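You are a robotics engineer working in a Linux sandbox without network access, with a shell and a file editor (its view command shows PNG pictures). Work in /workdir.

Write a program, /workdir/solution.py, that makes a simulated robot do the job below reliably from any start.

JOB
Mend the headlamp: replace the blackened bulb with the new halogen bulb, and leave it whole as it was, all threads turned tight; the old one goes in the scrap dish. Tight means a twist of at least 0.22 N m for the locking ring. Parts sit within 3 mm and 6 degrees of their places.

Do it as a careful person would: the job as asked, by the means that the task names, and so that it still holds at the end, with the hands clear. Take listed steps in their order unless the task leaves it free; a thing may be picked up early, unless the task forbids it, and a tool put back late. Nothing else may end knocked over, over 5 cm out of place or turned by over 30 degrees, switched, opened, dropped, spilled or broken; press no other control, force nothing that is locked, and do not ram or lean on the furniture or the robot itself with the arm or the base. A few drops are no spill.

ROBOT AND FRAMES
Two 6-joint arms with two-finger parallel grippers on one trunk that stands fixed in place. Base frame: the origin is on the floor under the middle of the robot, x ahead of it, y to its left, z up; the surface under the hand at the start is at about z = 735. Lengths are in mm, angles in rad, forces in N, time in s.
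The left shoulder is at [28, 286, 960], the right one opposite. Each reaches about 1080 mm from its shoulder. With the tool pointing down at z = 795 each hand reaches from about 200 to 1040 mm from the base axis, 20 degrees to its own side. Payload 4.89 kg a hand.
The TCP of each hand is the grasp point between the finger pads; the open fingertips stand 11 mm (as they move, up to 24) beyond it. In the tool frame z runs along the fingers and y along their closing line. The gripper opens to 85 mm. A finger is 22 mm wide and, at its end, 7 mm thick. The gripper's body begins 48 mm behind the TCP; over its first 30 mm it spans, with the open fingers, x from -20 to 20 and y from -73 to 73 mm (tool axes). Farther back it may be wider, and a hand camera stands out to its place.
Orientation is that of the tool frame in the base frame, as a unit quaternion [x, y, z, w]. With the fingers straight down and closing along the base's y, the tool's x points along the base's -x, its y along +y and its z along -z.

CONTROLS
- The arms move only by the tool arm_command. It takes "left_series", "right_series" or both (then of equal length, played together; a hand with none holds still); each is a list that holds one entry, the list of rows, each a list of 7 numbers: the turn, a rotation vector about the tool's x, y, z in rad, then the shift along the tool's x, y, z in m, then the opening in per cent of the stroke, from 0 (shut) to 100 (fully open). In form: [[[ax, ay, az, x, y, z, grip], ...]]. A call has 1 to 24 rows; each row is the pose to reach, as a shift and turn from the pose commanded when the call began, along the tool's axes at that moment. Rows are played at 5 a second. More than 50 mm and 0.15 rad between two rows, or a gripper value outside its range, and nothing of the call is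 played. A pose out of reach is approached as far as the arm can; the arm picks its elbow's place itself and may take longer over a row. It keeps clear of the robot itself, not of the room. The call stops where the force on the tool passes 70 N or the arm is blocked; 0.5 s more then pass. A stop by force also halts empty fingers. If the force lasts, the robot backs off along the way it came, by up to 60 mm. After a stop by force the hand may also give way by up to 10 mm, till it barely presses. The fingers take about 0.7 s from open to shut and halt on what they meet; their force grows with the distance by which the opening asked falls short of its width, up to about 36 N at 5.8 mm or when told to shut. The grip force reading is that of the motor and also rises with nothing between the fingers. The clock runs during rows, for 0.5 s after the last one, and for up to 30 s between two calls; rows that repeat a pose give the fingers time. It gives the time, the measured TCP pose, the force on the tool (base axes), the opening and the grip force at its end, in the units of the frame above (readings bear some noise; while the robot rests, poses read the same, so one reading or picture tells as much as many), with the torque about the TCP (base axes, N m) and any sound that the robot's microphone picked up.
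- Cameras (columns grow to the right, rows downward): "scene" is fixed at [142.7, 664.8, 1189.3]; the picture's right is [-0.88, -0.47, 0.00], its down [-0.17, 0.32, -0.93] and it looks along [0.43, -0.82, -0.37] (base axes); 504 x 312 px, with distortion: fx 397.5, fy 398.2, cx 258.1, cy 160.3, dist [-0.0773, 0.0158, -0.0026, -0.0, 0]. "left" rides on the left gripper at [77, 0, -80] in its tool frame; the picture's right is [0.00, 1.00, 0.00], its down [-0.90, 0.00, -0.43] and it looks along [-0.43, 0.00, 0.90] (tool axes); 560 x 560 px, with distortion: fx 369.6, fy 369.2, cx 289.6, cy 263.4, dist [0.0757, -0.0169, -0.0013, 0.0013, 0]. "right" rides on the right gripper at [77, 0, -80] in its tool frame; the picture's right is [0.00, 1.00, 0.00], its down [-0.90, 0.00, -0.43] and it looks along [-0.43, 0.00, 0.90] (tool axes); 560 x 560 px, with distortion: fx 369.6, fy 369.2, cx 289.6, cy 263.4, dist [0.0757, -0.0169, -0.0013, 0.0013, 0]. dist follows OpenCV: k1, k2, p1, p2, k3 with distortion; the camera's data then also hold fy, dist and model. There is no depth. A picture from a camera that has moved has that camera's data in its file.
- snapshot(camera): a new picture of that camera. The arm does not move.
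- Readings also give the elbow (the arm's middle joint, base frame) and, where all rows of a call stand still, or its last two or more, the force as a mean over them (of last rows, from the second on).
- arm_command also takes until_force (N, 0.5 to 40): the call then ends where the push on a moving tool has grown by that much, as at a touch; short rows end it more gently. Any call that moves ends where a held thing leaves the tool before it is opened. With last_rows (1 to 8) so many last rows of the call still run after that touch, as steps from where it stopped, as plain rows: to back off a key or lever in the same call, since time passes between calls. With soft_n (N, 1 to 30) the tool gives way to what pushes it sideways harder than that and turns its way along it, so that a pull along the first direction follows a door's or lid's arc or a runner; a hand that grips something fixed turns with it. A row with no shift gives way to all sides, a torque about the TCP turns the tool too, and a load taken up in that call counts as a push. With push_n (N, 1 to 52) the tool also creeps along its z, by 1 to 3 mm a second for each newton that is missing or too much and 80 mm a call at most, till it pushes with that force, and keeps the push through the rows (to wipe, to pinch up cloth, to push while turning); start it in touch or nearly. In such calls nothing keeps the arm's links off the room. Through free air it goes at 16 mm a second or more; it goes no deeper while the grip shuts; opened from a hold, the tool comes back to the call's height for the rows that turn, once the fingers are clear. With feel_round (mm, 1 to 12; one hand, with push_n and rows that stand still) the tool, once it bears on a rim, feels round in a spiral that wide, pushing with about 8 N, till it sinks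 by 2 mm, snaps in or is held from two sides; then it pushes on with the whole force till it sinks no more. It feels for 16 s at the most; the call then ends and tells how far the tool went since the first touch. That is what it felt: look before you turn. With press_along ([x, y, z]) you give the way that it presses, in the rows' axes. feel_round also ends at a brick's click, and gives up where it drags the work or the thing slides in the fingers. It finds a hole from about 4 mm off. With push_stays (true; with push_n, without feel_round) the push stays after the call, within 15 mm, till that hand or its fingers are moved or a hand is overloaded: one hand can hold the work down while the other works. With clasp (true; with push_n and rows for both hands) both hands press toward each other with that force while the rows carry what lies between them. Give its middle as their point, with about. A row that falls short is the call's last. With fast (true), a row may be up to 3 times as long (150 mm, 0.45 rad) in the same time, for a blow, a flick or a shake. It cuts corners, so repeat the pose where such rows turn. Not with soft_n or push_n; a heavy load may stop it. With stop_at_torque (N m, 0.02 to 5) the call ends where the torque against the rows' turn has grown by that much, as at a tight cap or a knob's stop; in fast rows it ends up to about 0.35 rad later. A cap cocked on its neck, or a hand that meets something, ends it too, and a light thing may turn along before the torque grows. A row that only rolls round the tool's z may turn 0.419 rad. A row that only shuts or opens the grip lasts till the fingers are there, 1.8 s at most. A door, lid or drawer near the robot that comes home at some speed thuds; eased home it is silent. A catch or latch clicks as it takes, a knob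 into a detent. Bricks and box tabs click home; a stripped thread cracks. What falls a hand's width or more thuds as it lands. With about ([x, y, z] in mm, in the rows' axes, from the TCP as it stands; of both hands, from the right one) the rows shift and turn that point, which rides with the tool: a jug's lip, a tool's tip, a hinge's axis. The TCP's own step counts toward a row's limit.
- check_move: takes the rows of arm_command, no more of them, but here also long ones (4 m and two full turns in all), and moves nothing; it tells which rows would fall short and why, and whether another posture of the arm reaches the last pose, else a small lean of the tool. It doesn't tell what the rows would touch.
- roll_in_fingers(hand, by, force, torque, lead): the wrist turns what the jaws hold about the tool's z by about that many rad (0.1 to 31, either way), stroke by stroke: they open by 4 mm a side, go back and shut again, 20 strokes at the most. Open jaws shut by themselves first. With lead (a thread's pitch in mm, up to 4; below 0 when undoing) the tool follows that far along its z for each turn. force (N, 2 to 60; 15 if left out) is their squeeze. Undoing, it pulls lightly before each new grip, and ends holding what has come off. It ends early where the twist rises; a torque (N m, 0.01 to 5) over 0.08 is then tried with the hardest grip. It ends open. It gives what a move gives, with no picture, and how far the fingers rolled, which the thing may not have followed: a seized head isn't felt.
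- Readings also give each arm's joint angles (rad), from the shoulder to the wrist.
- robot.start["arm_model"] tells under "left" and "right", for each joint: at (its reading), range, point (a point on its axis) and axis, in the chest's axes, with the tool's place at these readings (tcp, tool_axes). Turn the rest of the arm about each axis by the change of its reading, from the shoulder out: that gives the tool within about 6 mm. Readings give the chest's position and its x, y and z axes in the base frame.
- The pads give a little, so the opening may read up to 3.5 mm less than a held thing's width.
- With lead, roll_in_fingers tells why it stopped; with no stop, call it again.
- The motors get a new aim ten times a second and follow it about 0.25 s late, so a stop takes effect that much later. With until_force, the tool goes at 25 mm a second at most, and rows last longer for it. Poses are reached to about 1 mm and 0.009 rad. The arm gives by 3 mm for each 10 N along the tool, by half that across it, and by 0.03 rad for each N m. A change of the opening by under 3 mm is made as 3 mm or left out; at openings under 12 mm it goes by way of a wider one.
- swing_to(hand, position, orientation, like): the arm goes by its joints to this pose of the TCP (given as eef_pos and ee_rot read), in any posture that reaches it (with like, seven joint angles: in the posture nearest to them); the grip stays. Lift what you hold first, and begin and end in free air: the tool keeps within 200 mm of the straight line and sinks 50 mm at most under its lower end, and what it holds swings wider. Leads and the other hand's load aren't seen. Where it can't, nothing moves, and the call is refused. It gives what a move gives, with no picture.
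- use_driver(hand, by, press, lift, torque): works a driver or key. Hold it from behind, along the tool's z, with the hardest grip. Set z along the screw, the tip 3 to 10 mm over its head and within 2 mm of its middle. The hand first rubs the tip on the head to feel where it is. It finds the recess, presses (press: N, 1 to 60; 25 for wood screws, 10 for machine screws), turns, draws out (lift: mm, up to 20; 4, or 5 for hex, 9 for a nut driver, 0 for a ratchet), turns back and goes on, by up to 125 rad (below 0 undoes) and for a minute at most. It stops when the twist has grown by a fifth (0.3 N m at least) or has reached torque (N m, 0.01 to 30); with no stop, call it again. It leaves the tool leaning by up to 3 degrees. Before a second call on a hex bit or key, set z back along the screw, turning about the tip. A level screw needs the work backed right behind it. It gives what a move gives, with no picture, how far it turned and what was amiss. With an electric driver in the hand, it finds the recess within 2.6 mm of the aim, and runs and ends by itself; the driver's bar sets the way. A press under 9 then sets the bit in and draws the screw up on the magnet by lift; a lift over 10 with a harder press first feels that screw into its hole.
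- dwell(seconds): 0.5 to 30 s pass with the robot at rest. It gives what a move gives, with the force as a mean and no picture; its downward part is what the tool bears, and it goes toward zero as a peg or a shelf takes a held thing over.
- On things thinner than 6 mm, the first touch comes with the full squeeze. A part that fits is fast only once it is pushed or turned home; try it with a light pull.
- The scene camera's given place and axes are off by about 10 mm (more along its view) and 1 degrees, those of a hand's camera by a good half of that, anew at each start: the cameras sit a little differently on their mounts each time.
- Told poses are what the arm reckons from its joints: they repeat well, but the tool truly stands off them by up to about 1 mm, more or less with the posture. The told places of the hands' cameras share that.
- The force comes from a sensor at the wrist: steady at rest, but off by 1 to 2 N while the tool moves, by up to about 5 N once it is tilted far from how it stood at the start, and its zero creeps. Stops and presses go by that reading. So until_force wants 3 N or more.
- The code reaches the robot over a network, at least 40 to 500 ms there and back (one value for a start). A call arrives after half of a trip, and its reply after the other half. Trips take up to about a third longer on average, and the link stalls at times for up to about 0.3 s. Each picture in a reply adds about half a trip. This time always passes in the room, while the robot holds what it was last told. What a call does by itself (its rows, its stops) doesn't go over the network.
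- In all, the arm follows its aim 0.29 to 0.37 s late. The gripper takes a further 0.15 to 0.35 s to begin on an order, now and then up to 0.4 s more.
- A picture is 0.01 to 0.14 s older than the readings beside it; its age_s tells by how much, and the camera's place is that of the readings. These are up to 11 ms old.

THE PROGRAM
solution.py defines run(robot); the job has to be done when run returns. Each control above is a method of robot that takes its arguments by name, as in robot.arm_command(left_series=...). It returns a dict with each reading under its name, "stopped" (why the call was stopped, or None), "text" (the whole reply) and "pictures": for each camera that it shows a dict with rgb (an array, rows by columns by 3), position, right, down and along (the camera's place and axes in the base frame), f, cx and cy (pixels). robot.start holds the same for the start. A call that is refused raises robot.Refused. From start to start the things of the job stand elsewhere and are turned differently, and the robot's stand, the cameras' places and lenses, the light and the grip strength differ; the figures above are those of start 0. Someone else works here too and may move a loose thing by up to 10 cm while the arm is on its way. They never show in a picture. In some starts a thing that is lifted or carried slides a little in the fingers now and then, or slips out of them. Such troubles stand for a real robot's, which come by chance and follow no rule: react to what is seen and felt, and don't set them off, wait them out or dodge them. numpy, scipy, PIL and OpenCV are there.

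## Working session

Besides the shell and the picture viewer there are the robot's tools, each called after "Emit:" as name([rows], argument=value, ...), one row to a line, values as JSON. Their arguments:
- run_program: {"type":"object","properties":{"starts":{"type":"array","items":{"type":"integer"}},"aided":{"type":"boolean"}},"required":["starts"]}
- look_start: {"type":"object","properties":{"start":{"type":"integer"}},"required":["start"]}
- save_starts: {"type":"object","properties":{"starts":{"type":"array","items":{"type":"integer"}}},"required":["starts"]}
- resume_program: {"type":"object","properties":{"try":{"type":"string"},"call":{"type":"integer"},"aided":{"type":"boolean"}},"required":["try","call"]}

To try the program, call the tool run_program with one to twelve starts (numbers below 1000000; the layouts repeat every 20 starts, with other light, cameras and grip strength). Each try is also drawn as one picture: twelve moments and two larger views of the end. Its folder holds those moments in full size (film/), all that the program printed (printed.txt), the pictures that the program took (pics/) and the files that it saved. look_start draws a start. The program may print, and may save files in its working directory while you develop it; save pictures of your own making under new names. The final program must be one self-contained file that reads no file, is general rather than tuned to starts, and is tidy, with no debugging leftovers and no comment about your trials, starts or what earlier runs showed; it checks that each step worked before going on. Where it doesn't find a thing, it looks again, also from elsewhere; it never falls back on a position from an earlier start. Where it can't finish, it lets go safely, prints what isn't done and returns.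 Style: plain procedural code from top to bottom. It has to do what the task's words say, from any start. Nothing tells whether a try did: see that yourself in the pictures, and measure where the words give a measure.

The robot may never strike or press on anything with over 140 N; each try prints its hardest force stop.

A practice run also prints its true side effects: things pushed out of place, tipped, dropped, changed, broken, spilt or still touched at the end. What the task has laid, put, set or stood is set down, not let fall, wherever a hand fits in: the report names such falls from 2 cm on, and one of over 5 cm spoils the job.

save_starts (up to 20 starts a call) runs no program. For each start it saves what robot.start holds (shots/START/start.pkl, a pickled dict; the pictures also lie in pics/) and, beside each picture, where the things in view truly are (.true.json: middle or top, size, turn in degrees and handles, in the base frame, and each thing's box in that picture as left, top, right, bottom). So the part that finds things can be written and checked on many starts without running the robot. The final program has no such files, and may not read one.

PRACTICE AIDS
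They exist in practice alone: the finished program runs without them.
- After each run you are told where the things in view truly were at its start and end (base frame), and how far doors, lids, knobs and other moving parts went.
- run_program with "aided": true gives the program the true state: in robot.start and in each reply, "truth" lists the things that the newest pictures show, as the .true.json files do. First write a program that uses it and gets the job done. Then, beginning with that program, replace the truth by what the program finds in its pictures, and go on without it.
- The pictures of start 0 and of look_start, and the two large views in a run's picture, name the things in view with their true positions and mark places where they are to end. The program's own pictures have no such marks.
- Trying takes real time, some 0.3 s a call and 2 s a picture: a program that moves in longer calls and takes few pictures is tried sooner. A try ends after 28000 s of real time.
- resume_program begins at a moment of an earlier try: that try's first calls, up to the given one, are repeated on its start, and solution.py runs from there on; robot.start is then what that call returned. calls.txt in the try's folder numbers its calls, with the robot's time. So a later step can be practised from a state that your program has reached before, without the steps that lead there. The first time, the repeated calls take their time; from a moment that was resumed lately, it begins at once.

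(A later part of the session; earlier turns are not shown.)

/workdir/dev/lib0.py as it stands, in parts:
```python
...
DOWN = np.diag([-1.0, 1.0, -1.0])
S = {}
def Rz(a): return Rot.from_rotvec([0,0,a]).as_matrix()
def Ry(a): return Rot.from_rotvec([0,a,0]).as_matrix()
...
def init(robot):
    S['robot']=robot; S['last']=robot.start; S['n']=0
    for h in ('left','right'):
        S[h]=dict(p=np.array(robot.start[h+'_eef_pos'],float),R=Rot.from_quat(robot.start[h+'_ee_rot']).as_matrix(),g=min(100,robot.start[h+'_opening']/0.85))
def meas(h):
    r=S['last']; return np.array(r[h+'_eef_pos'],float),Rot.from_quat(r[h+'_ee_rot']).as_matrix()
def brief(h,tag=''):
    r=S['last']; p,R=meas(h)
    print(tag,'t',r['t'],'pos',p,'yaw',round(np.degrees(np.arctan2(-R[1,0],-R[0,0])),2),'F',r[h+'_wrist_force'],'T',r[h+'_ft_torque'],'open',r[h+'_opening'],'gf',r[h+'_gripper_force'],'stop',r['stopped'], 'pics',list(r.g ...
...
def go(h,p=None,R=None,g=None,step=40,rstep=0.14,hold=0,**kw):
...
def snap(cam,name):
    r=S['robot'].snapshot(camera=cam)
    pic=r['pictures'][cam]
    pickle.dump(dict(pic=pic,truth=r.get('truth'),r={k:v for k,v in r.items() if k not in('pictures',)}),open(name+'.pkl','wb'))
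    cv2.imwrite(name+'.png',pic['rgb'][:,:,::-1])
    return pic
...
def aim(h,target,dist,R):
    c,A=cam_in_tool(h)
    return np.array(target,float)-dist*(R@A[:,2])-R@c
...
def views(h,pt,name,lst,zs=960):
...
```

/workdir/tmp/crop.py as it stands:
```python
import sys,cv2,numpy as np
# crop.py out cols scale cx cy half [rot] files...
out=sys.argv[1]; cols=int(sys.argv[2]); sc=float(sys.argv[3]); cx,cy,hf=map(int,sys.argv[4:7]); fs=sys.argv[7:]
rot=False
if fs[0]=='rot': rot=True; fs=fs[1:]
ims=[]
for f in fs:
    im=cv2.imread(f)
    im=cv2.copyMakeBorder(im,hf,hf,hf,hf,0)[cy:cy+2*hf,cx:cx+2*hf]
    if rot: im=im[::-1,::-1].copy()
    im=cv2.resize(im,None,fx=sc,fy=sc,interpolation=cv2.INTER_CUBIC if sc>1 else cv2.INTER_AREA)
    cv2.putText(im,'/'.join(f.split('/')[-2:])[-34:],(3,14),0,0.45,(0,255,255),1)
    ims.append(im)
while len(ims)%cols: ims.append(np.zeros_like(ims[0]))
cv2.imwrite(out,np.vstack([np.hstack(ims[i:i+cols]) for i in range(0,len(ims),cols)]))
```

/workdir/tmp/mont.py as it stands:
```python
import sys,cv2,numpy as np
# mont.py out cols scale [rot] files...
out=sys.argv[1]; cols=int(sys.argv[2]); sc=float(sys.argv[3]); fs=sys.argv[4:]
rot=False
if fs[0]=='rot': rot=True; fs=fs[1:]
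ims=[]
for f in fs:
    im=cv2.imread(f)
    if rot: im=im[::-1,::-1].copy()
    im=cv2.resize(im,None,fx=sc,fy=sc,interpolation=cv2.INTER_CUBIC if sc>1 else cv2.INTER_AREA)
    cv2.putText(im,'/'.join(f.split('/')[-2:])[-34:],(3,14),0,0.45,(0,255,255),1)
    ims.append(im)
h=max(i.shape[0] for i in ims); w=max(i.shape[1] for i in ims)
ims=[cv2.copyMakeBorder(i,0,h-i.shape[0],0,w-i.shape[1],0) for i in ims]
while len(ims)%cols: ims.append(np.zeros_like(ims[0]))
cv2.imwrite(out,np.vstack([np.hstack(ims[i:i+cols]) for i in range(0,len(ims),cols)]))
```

View /workdir/tmp/m.png

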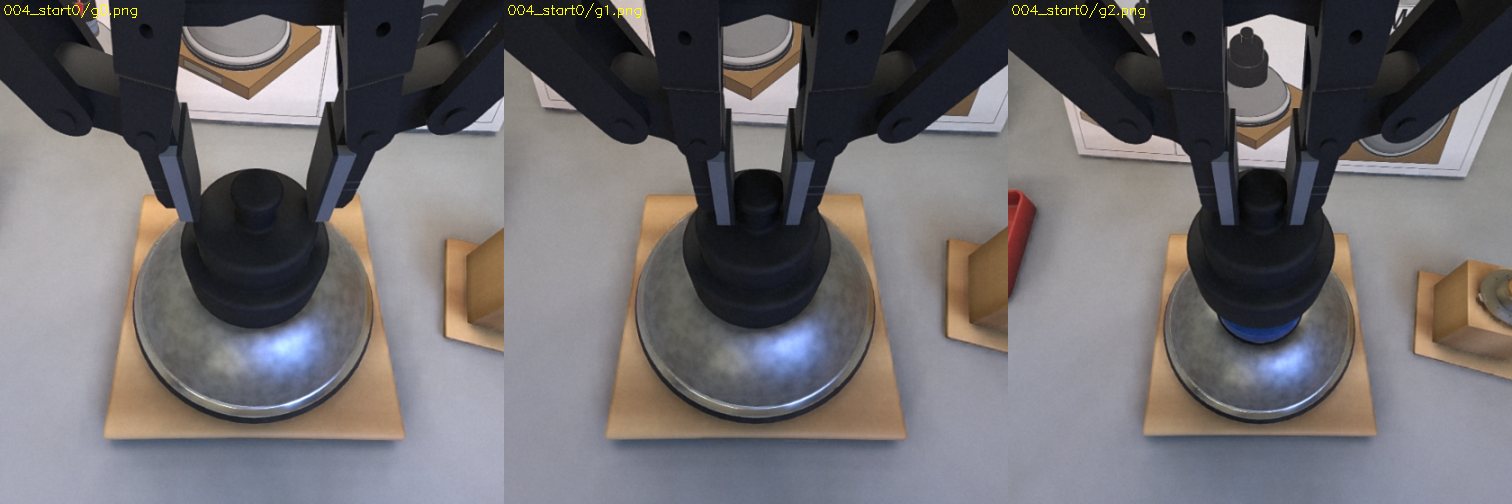

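View /workdir/tmp/m2.png

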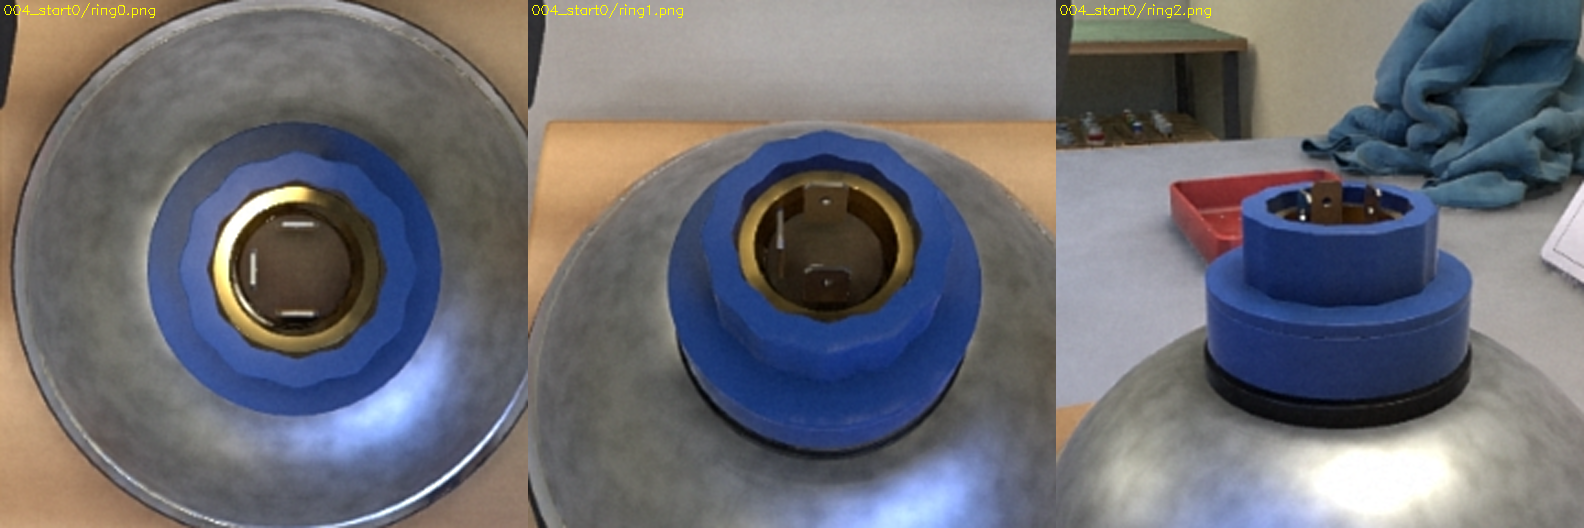

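```bash
cd /workdir; cat >> dev/lib0.py <<'E'
def tr(h,names):
    r=S['robot'].snapshot(camera=h)
    for t in r.get('truth',[]):
        if any(n in t['name'] for n in names) and 'centre' in t: print('   TRUTH',t['name'],t['centre'],t.get('yaw'),t.get('tilt'),t.get('foot_top_z'))
def extra(r=None):
    r=r or S['last']
    for l in r['text'].split('\n'):
        if not l.startswith(('t:','left_','right_','chest')): print('   >',l)
E
cat dev/lib0.py > solution.py; cat >> solution.py <<'E'
def run(robot):
    init(robot)
    h='right'
    go(h,[515,-85,930],DOWN,g=80)
    go(h,[515,-85,849],until_force=5); brief(h,'down')
    go(h,g=0,hold=2); brief(h,'grip')
    snap(h,'g1')
    for i in range(8):
        r=robot.roll_in_fingers(hand=h,by=-3.14,force=40,lead=-2); S['last']=r; brief(h,'roll'); extra(); tr(h,['ring'])
        if r[h+'_gripper_force']>5: break
    snap(h,'g2')
E
```

```text
(no output)
```

Emit:
resume_program(try="004_start0", call=36, aided=true)

```text
start 0: the program ran to its end; ended at 191 s after 17 calls; force stops 0; side effects: hl ring is still touched; picture: runs/005_start0/film.png
truly, at the start (base frame, mm): headlamp unit middle [515.0, -85.0, 777.0], turned -90.0 degrees; halogen bulb middle [521.0, -263.0, 785.0], turned -105.0 degrees; rubber dust cap middle [515.0, -85.0, 835.0], turned -90.0 degrees; scrap dish top [589.0, 203.0, 739.0], turned -88.0 degrees; bulb block middle [520.0, -264.0, 764.0], turned -105.0 degrees; scrap dish middle [589.0, 203.0, 748.0], turned -88.0 degrees; headlamp leaflet middle [790.0, -104.0, 868.0], turned -95.0 degrees
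truly, at the end (base frame, mm): headlamp unit middle [515.0, -85.0, 777.0], turned -90.0 degrees; halogen bulb middle [521.0, -263.0, 785.0], turned -105.0 degrees; pressure collar middle [515.0, -85.0, 826.0], turned -90.0 degrees; locking ring middle [515.0, -84.0, 835.0], turned -91.0 degrees; rubber dust cap middle [379.0, -199.0, 768.0], turned -90.0 degrees; blackened bulb middle [516.0, -84.0, 803.0], turned -90.0 degrees; scrap dish top [589.0, 203.0, 739.0], turned -88.0 degrees; bulb block middle [520.0, -264.0, 764.0], turned -105.0 degrees; headlamp leaflet middle [790.0, -104.0, 868.0], turned -95.0 degrees; scrap dish middle [589.0, 203.0, 748.0], turned -88.0 degrees
down t 54.0 pos [514.5 -85.2 848.6] yaw 0.23 F [0.5, -0.4, 0.6] T [0.06, 0.08, 0.01] open 68.3 gf 0.0 stop None pics [] {}
grip t 55.9 pos [514.2 -85.8 848.8] yaw 0.11 F [1.3, -3.7, 2.0] T [-0.11, 0.1, 0.0] open 44.9 gf 35.2 stop None pics [] {}
roll t 80.1 pos [514.4 -85.6 849.9] yaw 0.23 F [0.5, -0.2, 0.6] T [0.03, 0.08, -0.01] open 66.7 gf 0.0 stop None pics [] {}
   > fingers rolled: -3.142
   > strokes: 3
   TRUTH locking ring [515.0, -85.0, 824.0] 90.0 0 [808.0, 841.0]
roll t 104.9 pos [514.  -85.5 851. ] yaw -0.0 F [0.5, -0.1, 0.6] T [0.0, 0.1, 0.01] open 66.7 gf 0.0 stop None pics [] {}
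   > fingers rolled: -3.142
   > strokes: 3
   TRUTH locking ring [515.0, -85.0, 825.0] -90.0 0 [809.0, 842.0]
roll t 129.8 pos [515.  -85.3 852.4] yaw -0.34 F [0.4, -0.1, 0.6] T [0.01, 0.07, 0.0] open 66.7 gf 0.1 stop None pics [] {}
   > fingers rolled: -3.142
   > strokes: 3
   TRUTH locking ring [515.0, -85.0, 826.0] 89.0 0 [810.0, 843.0]
roll t 154.7 pos [514.1 -85.2 853.5] yaw -0.0 F [0.2, 0.0, 0.5] T [0.0, 0.05, 0.01] open 66.7 gf 0.0 stop None pics [] {}
   > fingers rolled: -3.142
   > strokes: 3
   TRUTH locking ring [515.0, -85.0, 827.0] -91.0 0 [811.0, 844.0]
roll t 181.1 pos [514.6 -85.  854.5] yaw -0.34 F [0.5, 0.5, 0.9] T [-0.07, 0.08, 0.02] open 66.7 gf 0.0 stop None pics [] {}
   > fingers rolled: -3.142
   > strokes: 3
   TRUTH locking ring [515.0, -85.0, 828.0] 89.0 0 [812.0, 845.0]
roll t 190.3 pos [514.4 -83.4 861.4] yaw 179.54 F [0.6, -0.1, -0.2] T [0.0, 0.11, -0.02] open 45.2 gf 35.8 stop it has come off its thread and is still held pics [] {}
   > fingers rolled: -3.142
   > strokes: 2
   > stopped: it has come off its thread and is still held
   TRUTH locking ring [515.0, -84.0, 835.0] -91.0 4 [816.0, 854.0]
```

```bash
cd /workdir; python3 tmp/mont.py tmp/m.png 2 1.2 rot runs/005_start0/g[1-2].png; python3 -c "
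import pickle
d=pickle.load(open('runs/005_start0/g2.pkl','rb'));print(d['r']['text'])"; cat runs/005_start0/calls.txt | tail -20
```

```text
taken
34 45.8 s arm_command
35 45.9 s snapshot
36 47.1 s arm_command
37 50.0 s arm_command
38 54.0 s arm_command
39 55.9 s arm_command
40 56.0 s snapshot
41 80.1 s roll_in_fingers
42 80.2 s snapshot
43 104.9 s roll_in_fingers
44 105.0 s snapshot
45 129.8 s roll_in_fingers
46 129.9 s snapshot
47 154.7 s roll_in_fingers
48 154.8 s snapshot
49 181.1 s roll_in_fingers
50 181.2 s snapshot
51 190.3 s roll_in_fingers
52 190.4 s snapshot
53 190.6 s snapshot
```

View /workdir/tmp/m.png

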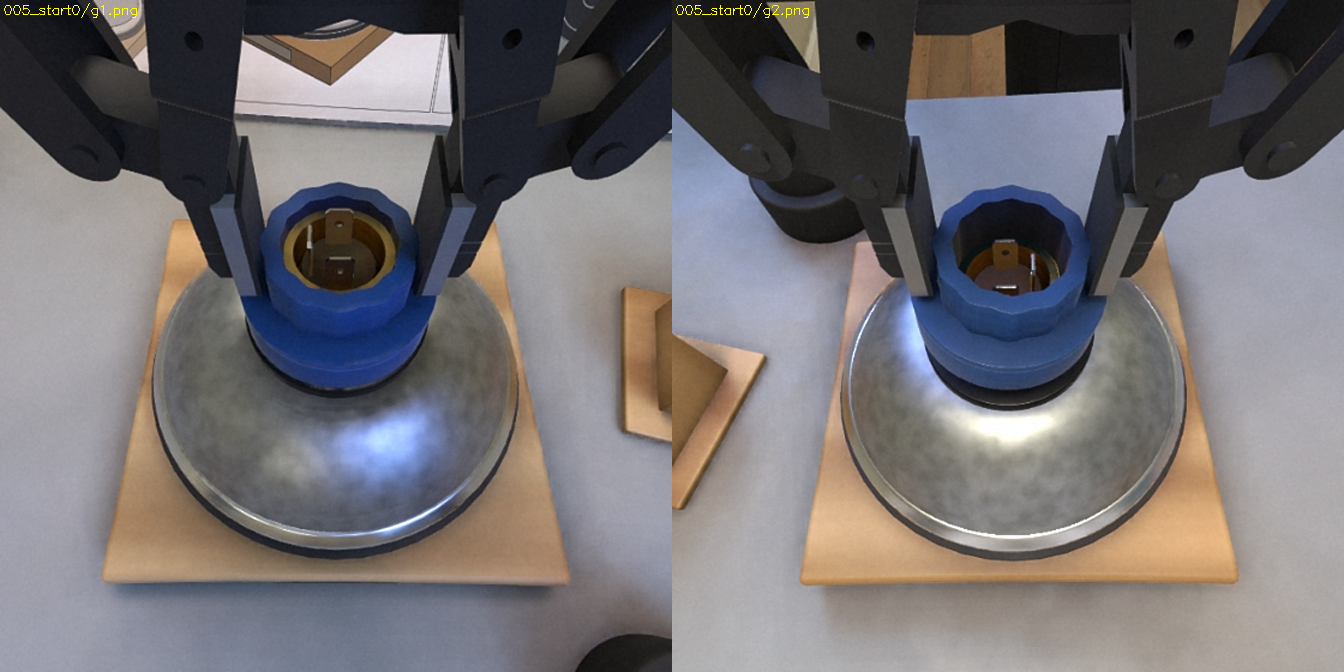

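```bash
cd /workdir; cat dev/lib0.py > solution.py; cat >> solution.py <<'E'
def cam_in_tool(h):
    if 'cit' not in S:
        r=S['robot'].snapshot(camera=h); pic=r['pictures'][h]
        p=np.array(r[h+'_eef_pos']);R=Rot.from_quat(r[h+'_ee_rot']).as_matrix()
        S['cit']=R.T@(pic['position']-p), R.T@np.array([pic['right'],pic['down'],pic['along']]).T
    return S['cit']
def run(robot):
    init(robot)
    h='right'
    S[h]['g']=0
    p=S[h]['p']
    go(h,p+[0,0,20]); brief(h); tr(h,['ring'])
    go(h,p+[0,0,60]); brief(h); tr(h,['ring'])
    print(S['last']['text'])
    go(h,R=Rz(np.pi/2)@DOWN); brief(h)
    go(h,[370,-90,920],DOWN); brief(h); tr(h,['ring'])
    go(h,[370,-90,795])
    go(h,[370,-90,770],until_force=4); brief(h,'set');tr(h,['ring'])
    go(h,g=80,hold=2)
    go(h,[370,-90,920],g=100)
    views(h,[515,-85,825],'col',[(0,25.4,140),(0,0,140),(70,-45,160)])
    go(h,[515,-85,930],DOWN,g=60)
    go(h,[515,-85,847],until_force=5); brief(h,'down')
    go(h,g=0,hold=2); brief(h,'grip')
    snap(h,'g1')
    go(h,[515,-85,860]); brief(h); tr(h,['collar'])
    go(h,[515,-85,920]); brief(h); tr(h,['collar'])
    go(h,[370,10,920]); snap(h,'g2')
    go(h,[370,10,785])
    go(h,[370,10,755],until_force=4); brief(h,'set');tr(h,['collar'])
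    go(h,g=70,hold=2)
    go(h,[370,10,920],g=100)
    views(h,[515,-85,820],'old',[(0,25.4,140),(0,0,140),(70,-45,160)])
E
```

```text
(no output)
```

Emit:
resume_program(try="005_start0", call=53, aided=true)

```text
start 0: the program crashed; ended at 207 s after 13 calls; force stops 0; side effects: none; picture: runs/006_start0/film.png
truly, at the start (base frame, mm): headlamp unit middle [515.0, -85.0, 777.0], turned -90.0 degrees; halogen bulb middle [521.0, -263.0, 785.0], turned -105.0 degrees; rubber dust cap middle [515.0, -85.0, 835.0], turned -90.0 degrees; scrap dish top [589.0, 203.0, 739.0], turned -88.0 degrees; bulb block middle [520.0, -264.0, 764.0], turned -105.0 degrees; scrap dish middle [589.0, 203.0, 748.0], turned -88.0 degrees; headlamp leaflet middle [790.0, -104.0, 868.0], turned -95.0 degrees
truly, at the end (base frame, mm): headlamp unit middle [515.0, -85.0, 777.0], turned -90.0 degrees; halogen bulb middle [521.0, -263.0, 785.0], turned -105.0 degrees; pressure collar middle [515.0, -85.0, 826.0], turned -90.0 degrees; locking ring middle [370.0, -87.0, 751.0], turned 89.0 degrees; rubber dust cap middle [379.0, -199.0, 768.0], turned -90.0 degrees; blackened bulb middle [516.0, -84.0, 803.0], turned -90.0 degrees; scrap dish top [589.0, 203.0, 739.0], turned -88.0 degrees; bulb block middle [520.0, -264.0, 764.0], turned -105.0 degrees; scrap dish middle [589.0, 203.0, 748.0], turned -88.0 degrees; headlamp leaflet middle [790.0, -104.0, 868.0], turned -95.0 degrees
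] T [-0.03, 0.03, 0.01] open 45.2 gf 35.6 stop None pics [] {}
   TRUTH locking ring [515.0, -84.0, 855.0] -91.0 4 [837.0, 874.0]
 t 192.9 pos [514.5 -83.5 921.2] yaw 179.54 F [0.3, 0.2, 0.4] T [-0.04, 0.06, -0.01] open 45.2 gf 35.7 stop None pics [] {}
   TRUTH locking ring [515.0, -84.0, 895.0] -91.0 4 [877.0, 914.0]
t: 192.9
left_eef_pos: [449.7, 450.2, 1150.2]
left_ee_rot: [0.0, 1.0, 0.0, -0.001]
left_wrist_force: [0.1, -0.1, 0.4]
left_ft_torque: [0.03, 0.0, 0.02]
left_opening: 85.1
left_gripper_force: 0.1
left_joint angles: [-0.428, -0.295, 0.0, 1.799, 1.504, 1.571, -0.426]
left_elbow: [-50.1, 362.1, 1366.8]
right_eef_pos: [514.5, -83.5, 921.2]
right_ee_rot: [1.0, -0.004, 0.0, 0.02]
right_wrist_force: [0.3, 0.2, 0.4]
right_ft_torque: [-0.04, 0.06, -0.01]
right_opening: 45.2
right_gripper_force: 35.7
right_joint angles: [0.414, 0.286, 0.0, 1.829, 2.1, 1.607, -2.717]
right_elbow: [167.1, -364.9, 1368.0]
right joints allow a turn about the tool's z of: [5.76, -0.349]
chest position: [0.1, -0.1, 960.1]
chest axes: [[1.0, 0.0, -0.0001], [0.0, 1.0, 0.0], [0.0001, 0.0, 1.0]]
 t 196.2 pos [514.4 -83.4 921.3] yaw 90.32 F [0.9, -0.5, 0.3] T [0.07, 0.15, 0.02] open 45.2 gf 35.9 stop None pics [] {}
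 t 199.3 pos [370.  -90.5 920.7] yaw 0.11 F [0.9, 0.1, 0.4] T [-0.02, 0.15, 0.01] open 45.2 gf 35.5 stop None pics [] {}
   TRUTH locking ring [370.0, -90.0, 895.0] 89.0 2 [877.0, 912.0]
set t 202.7 pos [370.2 -90.1 777.5] yaw 0.23 F [1.0, -0.1, 0.6] T [0.01, 0.16, 0.0] open 44.9 gf 35.0 stop stopped in row 1 (right hand): the force on the tool changed by as much as was asked; the commanded pose now lies on the row's line, as far along as the tool got pics [] {}
   TRUTH locking ring [370.0, -90.0, 752.0] 89.0 0 [736.0, 769.0]
Traceback (most recent call last):
  File "solution.py", line 87, in run
    views(h,[515,-85,825],'col',[(0,25.4,140),(0,0,140),(70,-45,160)])
    ~~~~~^^^^^^^^^^^^^^^^^^^^^^^^^^^^^^^^^^^^^^^^^^^^^^^^^^^^^^^^^^^^^
  File "solution.py", line 53, in views
    p=aim(h,pt,d,R)
  File "solution.py", line 47, in aim
    c,A=cam_in_tool(h)
        ~~~~~~~~~~~^^^
  File "solution.py", line 70, in cam_in_tool
    p=np.array(r[h+'_eef_pos']);R=Rot.from_quat(r[h+'_ee_rot']).as_matrix()
               ~^^^^^^^^^^^^^^
KeyError: 'right_eef_pos'
```

```bash
cd /workdir; cat >> dev/lib0.py <<'E'
def cam_in_tool(h):
    if 'cit'+h not in S:
        r=S['robot'].snapshot(camera=h); pic=r['pictures'][h]
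        p,R=meas(h)
        S['cit'+h]=R.T@(pic['position']-p), R.T@np.array([pic['right'],pic['down'],pic['along']]).T
        print({k:v for k,v in r.items() if k not in ('pictures','truth')})
    return S['cit'+h]
E
cat dev/lib0.py > solution.py; cat >> solution.py <<'E'
def run(robot):
    init(robot)
    h='right'
    views(h,[515,-85,825],'col',[(0,25.4,140),(0,0,140),(70,-45,160)])
    go(h,[515,-85,930],DOWN,g=60)
    go(h,[515,-85,847],until_force=5); brief(h,'down')
    go(h,g=0,hold=2); brief(h,'grip')
    snap(h,'g1')
    go(h,[515,-85,860]); brief(h); tr(h,['collar'])
    go(h,[515,-85,920]); brief(h); tr(h,['collar'])
    go(h,[370,10,920]); snap(h,'g2')
    go(h,[370,10,785])
    go(h,[370,10,755],until_force=4); brief(h,'set');tr(h,['collar'])
    go(h,g=70,hold=2)
    go(h,[370,10,920],g=100)
    views(h,[515,-85,820],'old',[(0,25.4,140),(0,0,140),(70,-45,160)])
E
tail -3 runs/006_start0/calls.txt
```

```text
64 204.8 s arm_command
65 206.3 s arm_command
66 206.4 s snapshot
```

Emit:
resume_program(try="006_start0", call=65, aided=true)

```text
start 0: the program ran to its end; ended at 257 s after 42 calls; force stops 0; side effects: none; picture: runs/007_start0/film.png
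truly, at the start (base frame, mm): headlamp unit middle [515.0, -85.0, 777.0], turned -90.0 degrees; halogen bulb middle [521.0, -263.0, 785.0], turned -105.0 degrees; rubber dust cap middle [515.0, -85.0, 835.0], turned -90.0 degrees; scrap dish top [589.0, 203.0, 739.0], turned -88.0 degrees; bulb block middle [520.0, -264.0, 764.0], turned -105.0 degrees; scrap dish middle [589.0, 203.0, 748.0], turned -88.0 degrees; headlamp leaflet middle [790.0, -104.0, 868.0], turned -95.0 degrees
truly, at the end (base frame, mm): headlamp unit middle [515.0, -85.0, 777.0], turned -90.0 degrees; halogen bulb middle [521.0, -263.0, 785.0], turned -105.0 degrees; pressure collar middle [370.0, 11.0, 744.0], turned -90.0 degrees; locking ring middle [370.0, -87.0, 751.0], turned 89.0 degrees; rubber dust cap middle [379.0, -199.0, 768.0], turned -90.0 degrees; blackened bulb middle [516.0, -84.0, 803.0], turned -90.0 degrees; scrap dish top [589.0, 203.0, 739.0], turned -88.0 degrees; bulb block middle [520.0, -264.0, 764.0], turned -105.0 degrees; headlamp leaflet middle [790.0, -104.0, 868.0], turned -95.0 degrees; scrap dish middle [589.0, 203.0, 748.0], turned -88.0 degrees
'centre': [589.0, 203.0, 748.0], 'size': [130.0, 110.0, 26.0], 'yaw': -88.0, 'tilt': 0, 'foot_top_z': [735.0, 761.0]}]
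down t 228.3 pos [515.3 -85.4 847.2] yaw -0.11 F [0.4, 0.2, 1.1] T [-0.03, 0.07, 0.01] open 51.2 gf 0.0 stop None pics [] {}
grip t 230.0 pos [515.4 -85.5 847. ] yaw -0.11 F [0.5, 0.0, 1.3] T [0.01, 0.09, 0.02] open 32.3 gf 35.9 stop None pics [] {}
 t 231.1 pos [515.2 -85.6 859.7] yaw -0.11 F [0.3, -0.3, 0.2] T [0.05, 0.07, 0.0] open 32.3 gf 35.9 stop None pics [] {}
   TRUTH pressure collar [515.0, -85.0, 839.0] -90.0 0 [830.0, 849.0]
 t 232.4 pos [515.1 -85.5 919.8] yaw -0.23 F [0.5, 0.1, -0.1] T [-0.01, 0.07, 0.01] open 32.3 gf 35.4 stop None pics [] {}
   TRUTH pressure collar [515.0, -85.0, 899.0] -90.0 0 [889.0, 908.0]
set t 238.0 pos [370.7   9.9 765.3] yaw -0.11 F [0.4, 0.1, 0.8] T [-0.01, 0.08, 0.02] open 32.3 gf 36.0 stop stopped in row 1 (right hand): the force on the tool changed by as much as was asked; the commanded pose now lies on the row's line, as far along as the tool got pics [] {}
   TRUTH pressure collar [370.0, 11.0, 745.0] -90.0 0 [735.0, 754.0]
[{'name': 'headlamp unit', 'centre': [515.0, -85.0, 777.0], 'size': [170.0, 170.0, 84.0], 'yaw': -90.0, 'tilt': 0, 'foot_top_z': [735.0, 819.0]}, {'name': 'halogen bulb', 'centre': [521.0, -263.0, 785.0], 'size': [45.0, 45.0, 80.0], 'yaw': -105.0, 'tilt': 180, 'foot_top_z': [745.0, 825.0]}, {'name': 'pressure collar', 'centre': [370.0, 11.0, 744.0], 'size': [46.0, 46.0, 19.0], 'yaw': -90.0, 'tilt': 0, 'foot_top_z': [735.0, 754.0]}, {'name': 'locking ring', 'centre': [370.0, -87.0, 751.0], 'size': [61.0, 61.0, 33.0], 'yaw': 89.0, 'tilt': 0, 'foot_top_z': [735.0, 768.0]}, {'name': 'rubber dust cap', 'centre': [379.0, -199.0, 768.0], 'size': [71.0, 71.0, 67.0], 'yaw': -90.0, 'tilt': 0, 'foot_top_z': [735.0, 802.0]}, {'name': 'blackened bulb', 'centre': [516.0, -84.0, 803.0], 'size': [45.0, 45.0, 80.0], 'yaw':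 -90.0, 'tilt': 180, 'foot_top_z': [763.0, 843.0]}, {'name': 'scrap dish', 'top': [589.0, 203.0, 739.0], 'size': [122.0, 102.0], 'yaw': -88.0}, {'name': 'bulb block', 'centre': [520.0, -264.0, 764.0], 'size': [80.0, 80.0, 58.0], 'yaw': -105.0, 'tilt': 0, 'foot_top_z': [735.0, 793.0]}, {'name': 'headlamp leaflet', 'centre': [790.0, -104.0, 868.0], 'size': [420.0, 193.0, 265.0], 'yaw': -95.0, 'tilt': 0, 'foot_top_z': [735.0, 1000.0]}, {'name': 'scrap dish', 'centre': [589.0, 203.0, 748.0], 'size': [130.0, 110.0, 26.0], 'yaw': -88.0, 'tilt': 0, 'foot_top_z': [735.0, 761.0]}]
```

```bash
cd /workdir; head -1 runs/007_start0/printed.txt | cut -c1-300; python3 tmp/crop.py tmp/m2.png 3 3 290 263 90 rot runs/007_start0/col[0-5].png runs/007_start0/old[0-5].png
```

```text
{'stopped': None, 'text': 'taken', 'taken': ''}
```

View /workdir/tmp/m2.png

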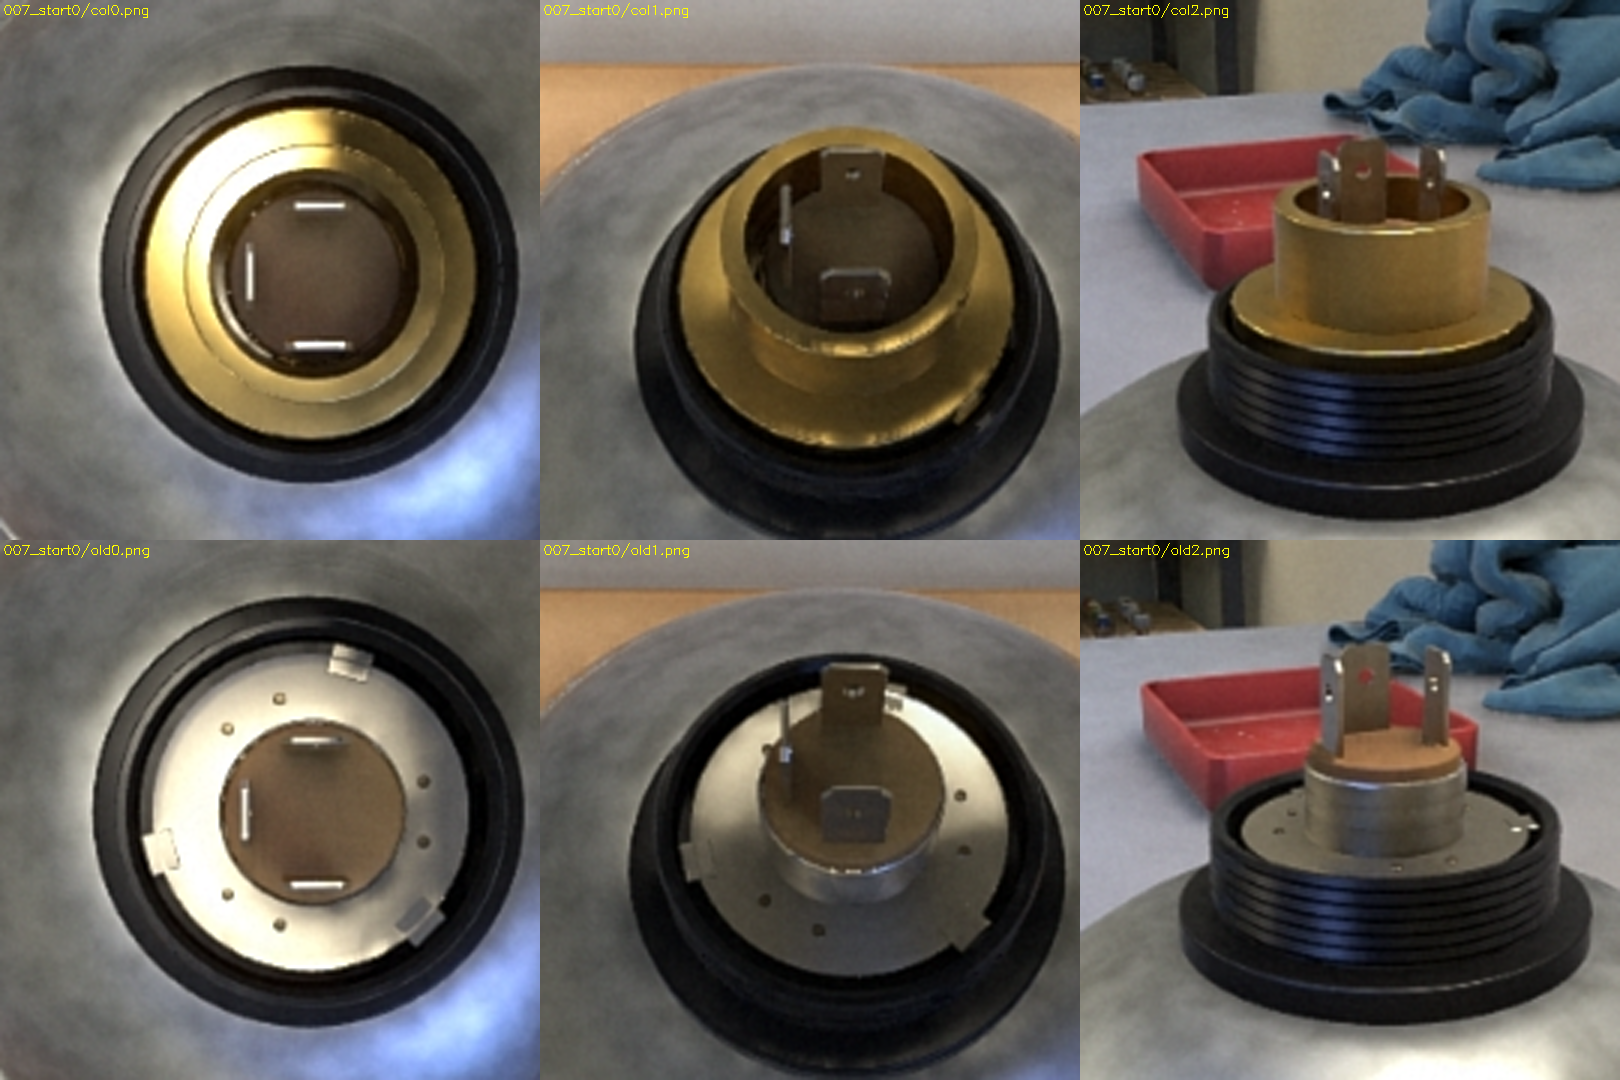

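```bash
cd /workdir; cat dev/lib0.py > solution.py; cat >> solution.py <<'E'
def run(robot):
    init(robot)
    h='left'
    go('right',[480,-330,1000],DOWN)
    go(h,[515,-85,1000],DOWN,g=50)
    go(h,[515,-85,880])
    go(h,[515,-85,845],until_force=5); brief(h,'down')
    snap(h,'g0')
    go(h,g=0,hold=2); brief(h,'grip')
    snap(h,'g1')
    for z in (848,852,860,880,920,950):
        go(h,[515,-85,z]); brief(h); tr(h,['blackened'])
    snap(h,'g2')
    go(h,[480,150,950])
    snap(h,'g3')
    snap('scene','s3')
    views('right',[515,-85,815],'seat',[(0,25.4,135),(0,0,135),(60,0,135),(-60,0,135),(70,-25,140)])
    R=Rz(np.radians(90))@Ry(np.radians(-64.6))@DOWN
    go('right',[480,-150,1000],R)
    go('right',aim('right',[480,150,915],170,R))
    snap('right','side')
    go('right',[480,-150,1000],R)
    go('right',[480,-330,1000],DOWN)
E
tail -1 runs/007_start0/calls.txt
```

```text
107 256.9 s arm_command
```

Emit:
resume_program(try="007_start0", call=107, aided=true)

```text
start 0: the program ran to its end; ended at 321 s after 50 calls; force stops 0; side effects: hl worn is still touched; picture: runs/008_start0/film.png
truly, at the start (base frame, mm): headlamp unit middle [515.0, -85.0, 777.0], turned -90.0 degrees; halogen bulb middle [521.0, -263.0, 785.0], turned -105.0 degrees; rubber dust cap middle [515.0, -85.0, 835.0], turned -90.0 degrees; scrap dish top [589.0, 203.0, 739.0], turned -88.0 degrees; bulb block middle [520.0, -264.0, 764.0], turned -105.0 degrees; scrap dish middle [589.0, 203.0, 748.0], turned -88.0 degrees; headlamp leaflet middle [790.0, -104.0, 868.0], turned -95.0 degrees
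truly, at the end (base frame, mm): headlamp unit middle [515.0, -85.0, 777.0], turned -90.0 degrees; halogen bulb middle [521.0, -263.0, 785.0], turned -105.0 degrees; pressure collar middle [370.0, 11.0, 744.0], turned -90.0 degrees; locking ring middle [370.0, -87.0, 751.0], turned 89.0 degrees; rubber dust cap middle [379.0, -199.0, 768.0], turned -90.0 degrees; blackened bulb middle [481.0, 150.0, 908.0], turned -90.0 degrees; scrap dish top [589.0, 203.0, 739.0], turned -88.0 degrees; scrap dish middle [589.0, 203.0, 748.0], turned -88.0 degrees; bulb block middle [520.0, -264.0, 764.0], turned -105.0 degrees; headlamp leaflet middle [790.0, -104.0, 868.0], turned -95.0 degrees; teal work t-shirt middle [804.0, 346.0, 778.0], its own corners (two of the hem, then the upper outer ends) [[679.0, 345.0, 744.0], [827.0, 359.0, 742.0], [713.0, 232.0, 737.0], [722.0, 407.0, 736.0]], the middle of its top edge [941.0, 315.0, 742.0], 14% lying open
 T [-0.02, 0.01, 0.02] open 23.1 gf 35.6 stop None pics [] {}
   TRUTH blackened bulb [515.0, -85.0, 819.0] -90.0 180 [779.0, 859.0]
 t 275.7 pos [515.2 -84.7 881.7] yaw 0.11 F [-0.1, -0.6, -0.9] T [0.09, -0.02, 0.0] open 23.1 gf 36.0 stop None pics [] {}
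   TRUTH blackened bulb [515.0, -85.0, 839.0] -90.0 180 [799.0, 879.0]
 t 277.6 pos [516.2 -84.8 920.4] yaw 0.11 F [0.1, 0.3, -0.1] T [-0.04, 0.02, 0.03] open 23.1 gf 35.7 stop None pics [] {}
   TRUTH blackened bulb [516.0, -85.0, 878.0] -90.0 180 [838.0, 918.0]
 t 278.7 pos [516.5 -85.  950.3] yaw 0.11 F [0.2, -0.5, -0.4] T [0.08, 0.01, 0.0] open 23.1 gf 36.0 stop None pics [] {}
   TRUTH blackened bulb [516.0, -85.0, 908.0] -90.0 180 [868.0, 948.0]
{'stopped': None, 'text': 'taken', 'taken': ''}
[{'name': 'headlamp unit', 'centre': [515.0, -85.0, 777.0], 'size': [170.0, 170.0, 84.0], 'yaw': -90.0, 'tilt': 0, 'foot_top_z': [735.0, 819.0]}, {'name': 'halogen bulb', 'centre': [521.0, -263.0, 785.0], 'size': [45.0, 45.0, 80.0], 'yaw': -105.0, 'tilt': 180, 'foot_top_z': [745.0, 825.0]}, {'name': 'pressure collar', 'centre': [370.0, 11.0, 744.0], 'size': [46.0, 46.0, 19.0], 'yaw': -90.0, 'tilt': 0, 'foot_top_z': [735.0, 754.0]}, {'name': 'locking ring', 'centre': [370.0, -87.0, 751.0], 'size': [61.0, 61.0, 33.0], 'yaw': 89.0, 'tilt': 0, 'foot_top_z': [735.0, 768.0]}, {'name': 'rubber dust cap', 'centre': [379.0, -199.0, 768.0], 'size': [71.0, 71.0, 67.0], 'yaw': -90.0, 'tilt': 0, 'foot_top_z': [735.0, 802.0]}, {'name': 'blackened bulb', 'centre': [481.0, 150.0, 908.0], 'size': [45.0, 45.0, 80.0], 'yaw': -90.0, 'tilt': 180, 'foot_top_z': [868.0, 948.0]}, {'name': 'scrap dish', 'top': [589.0, 203.0, 739.0], 'size': [122.0, 102.0], 'yaw': -88.0}, {'name': 'bulb block', 'centre': [520.0, -264.0, 764.0], 'size': [80.0, 80.0, 58.0], 'yaw': -105.0, 'tilt': 0, 'foot_top_z': [735.0, 793.0]}, {'name': 'headlamp leaflet', 'centre': [790.0, -104.0, 868.0], 'size': [420.0, 193.0, 265.0], 'yaw': -95.0, 'tilt': 0, 'foot_top_z': [735.0, 1000.0]}, {'name': 'scrap dish', 'centre': [589.0, 203.0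, 748.0], 'size': [130.0, 110.0, 26.0], 'yaw': -88.0, 'tilt': 0, 'foot_top_z': [735.0, 761.0]}, {'name': 'teal work t-shirt', 'centre': [804.0, 346.0, 778.0], 'corners': [[734.0, 215.0, 739.0], [935.0, 295.0, 737.0], [891.0, 412.0, 780.0], [676.0, 423.0, 749.0]], 'top_z': 896.0, 'own_corners': [[679.0, 345.0, 744.0], [827.0, 359.0, 742.0], [713.0, 232.0, 737.0], [722.0, 407.0, 736.0]], 'lies_open': 0.14, 'neck': [941.0, 315.0, 742.0]}]
```

```bash
cd /workdir; head -9 runs/008_start0/printed.txt | cut -c1-150; python3 tmp/crop.py tmp/m2.png 3 2.8 290 263 100 rot runs/008_start0/seat[0-5].png runs/008_start0/side.png;  python3 tmp/mont.py tmp/m.png 3 1 rot runs/008_start0/g[123].png
```

```text
down t 268.4 pos [515.7 -84.8 845.2] yaw 0.11 F [-0.1, 0.1, -0.2] T [-0.01, -0.01, 0.01] open 42.2 gf 0.1 stop None pics [] {}
grip t 270.5 pos [515.7 -84.9 845.3] yaw 0.11 F [-0.3, 0.0, 0.2] T [0.0, -0.06, 0.02] open 23.1 gf 35.2 stop None pics [] {}
 t 271.6 pos [515.8 -85.  848.3] yaw 0.11 F [0.2, 0.2, 0.0] T [-0.04, 0.02, 0.01] open 23.1 gf 36.0 stop None pics [] {}
   TRUTH blackened bulb [516.0, -85.0, 806.0] -90.0 180 [766.0, 846.0]
 t 272.7 pos [515.7 -84.9 852.3] yaw 0.11 F [0.4, -0.3, -0.5] T [0.06, 0.05, 0.0] open 23.1 gf 36.0 stop None pics [] {}
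   TRUTH blackened bulb [516.0, -85.0, 810.0] -90.0 180 [770.0, 850.0]
 t 273.8 pos [515.4 -84.9 860.7] yaw 0.11 F [0.1, 0.2, -0.7] T [-0.02, 0.01, 0.02] open 23.1 gf 35.6 stop None pics [] {}
   TRUTH blackened bulb [515.0, -85.0, 819.0] -90.0 180 [779.0, 859.0]
 t 275.7 pos [515.2 -84.7 881.7] yaw 0.11 F [-0.1, -0.6, -0.9] T [0.09, -0.02, 0.0] open 23.1 gf 36.0 stop None pics [] {}
```

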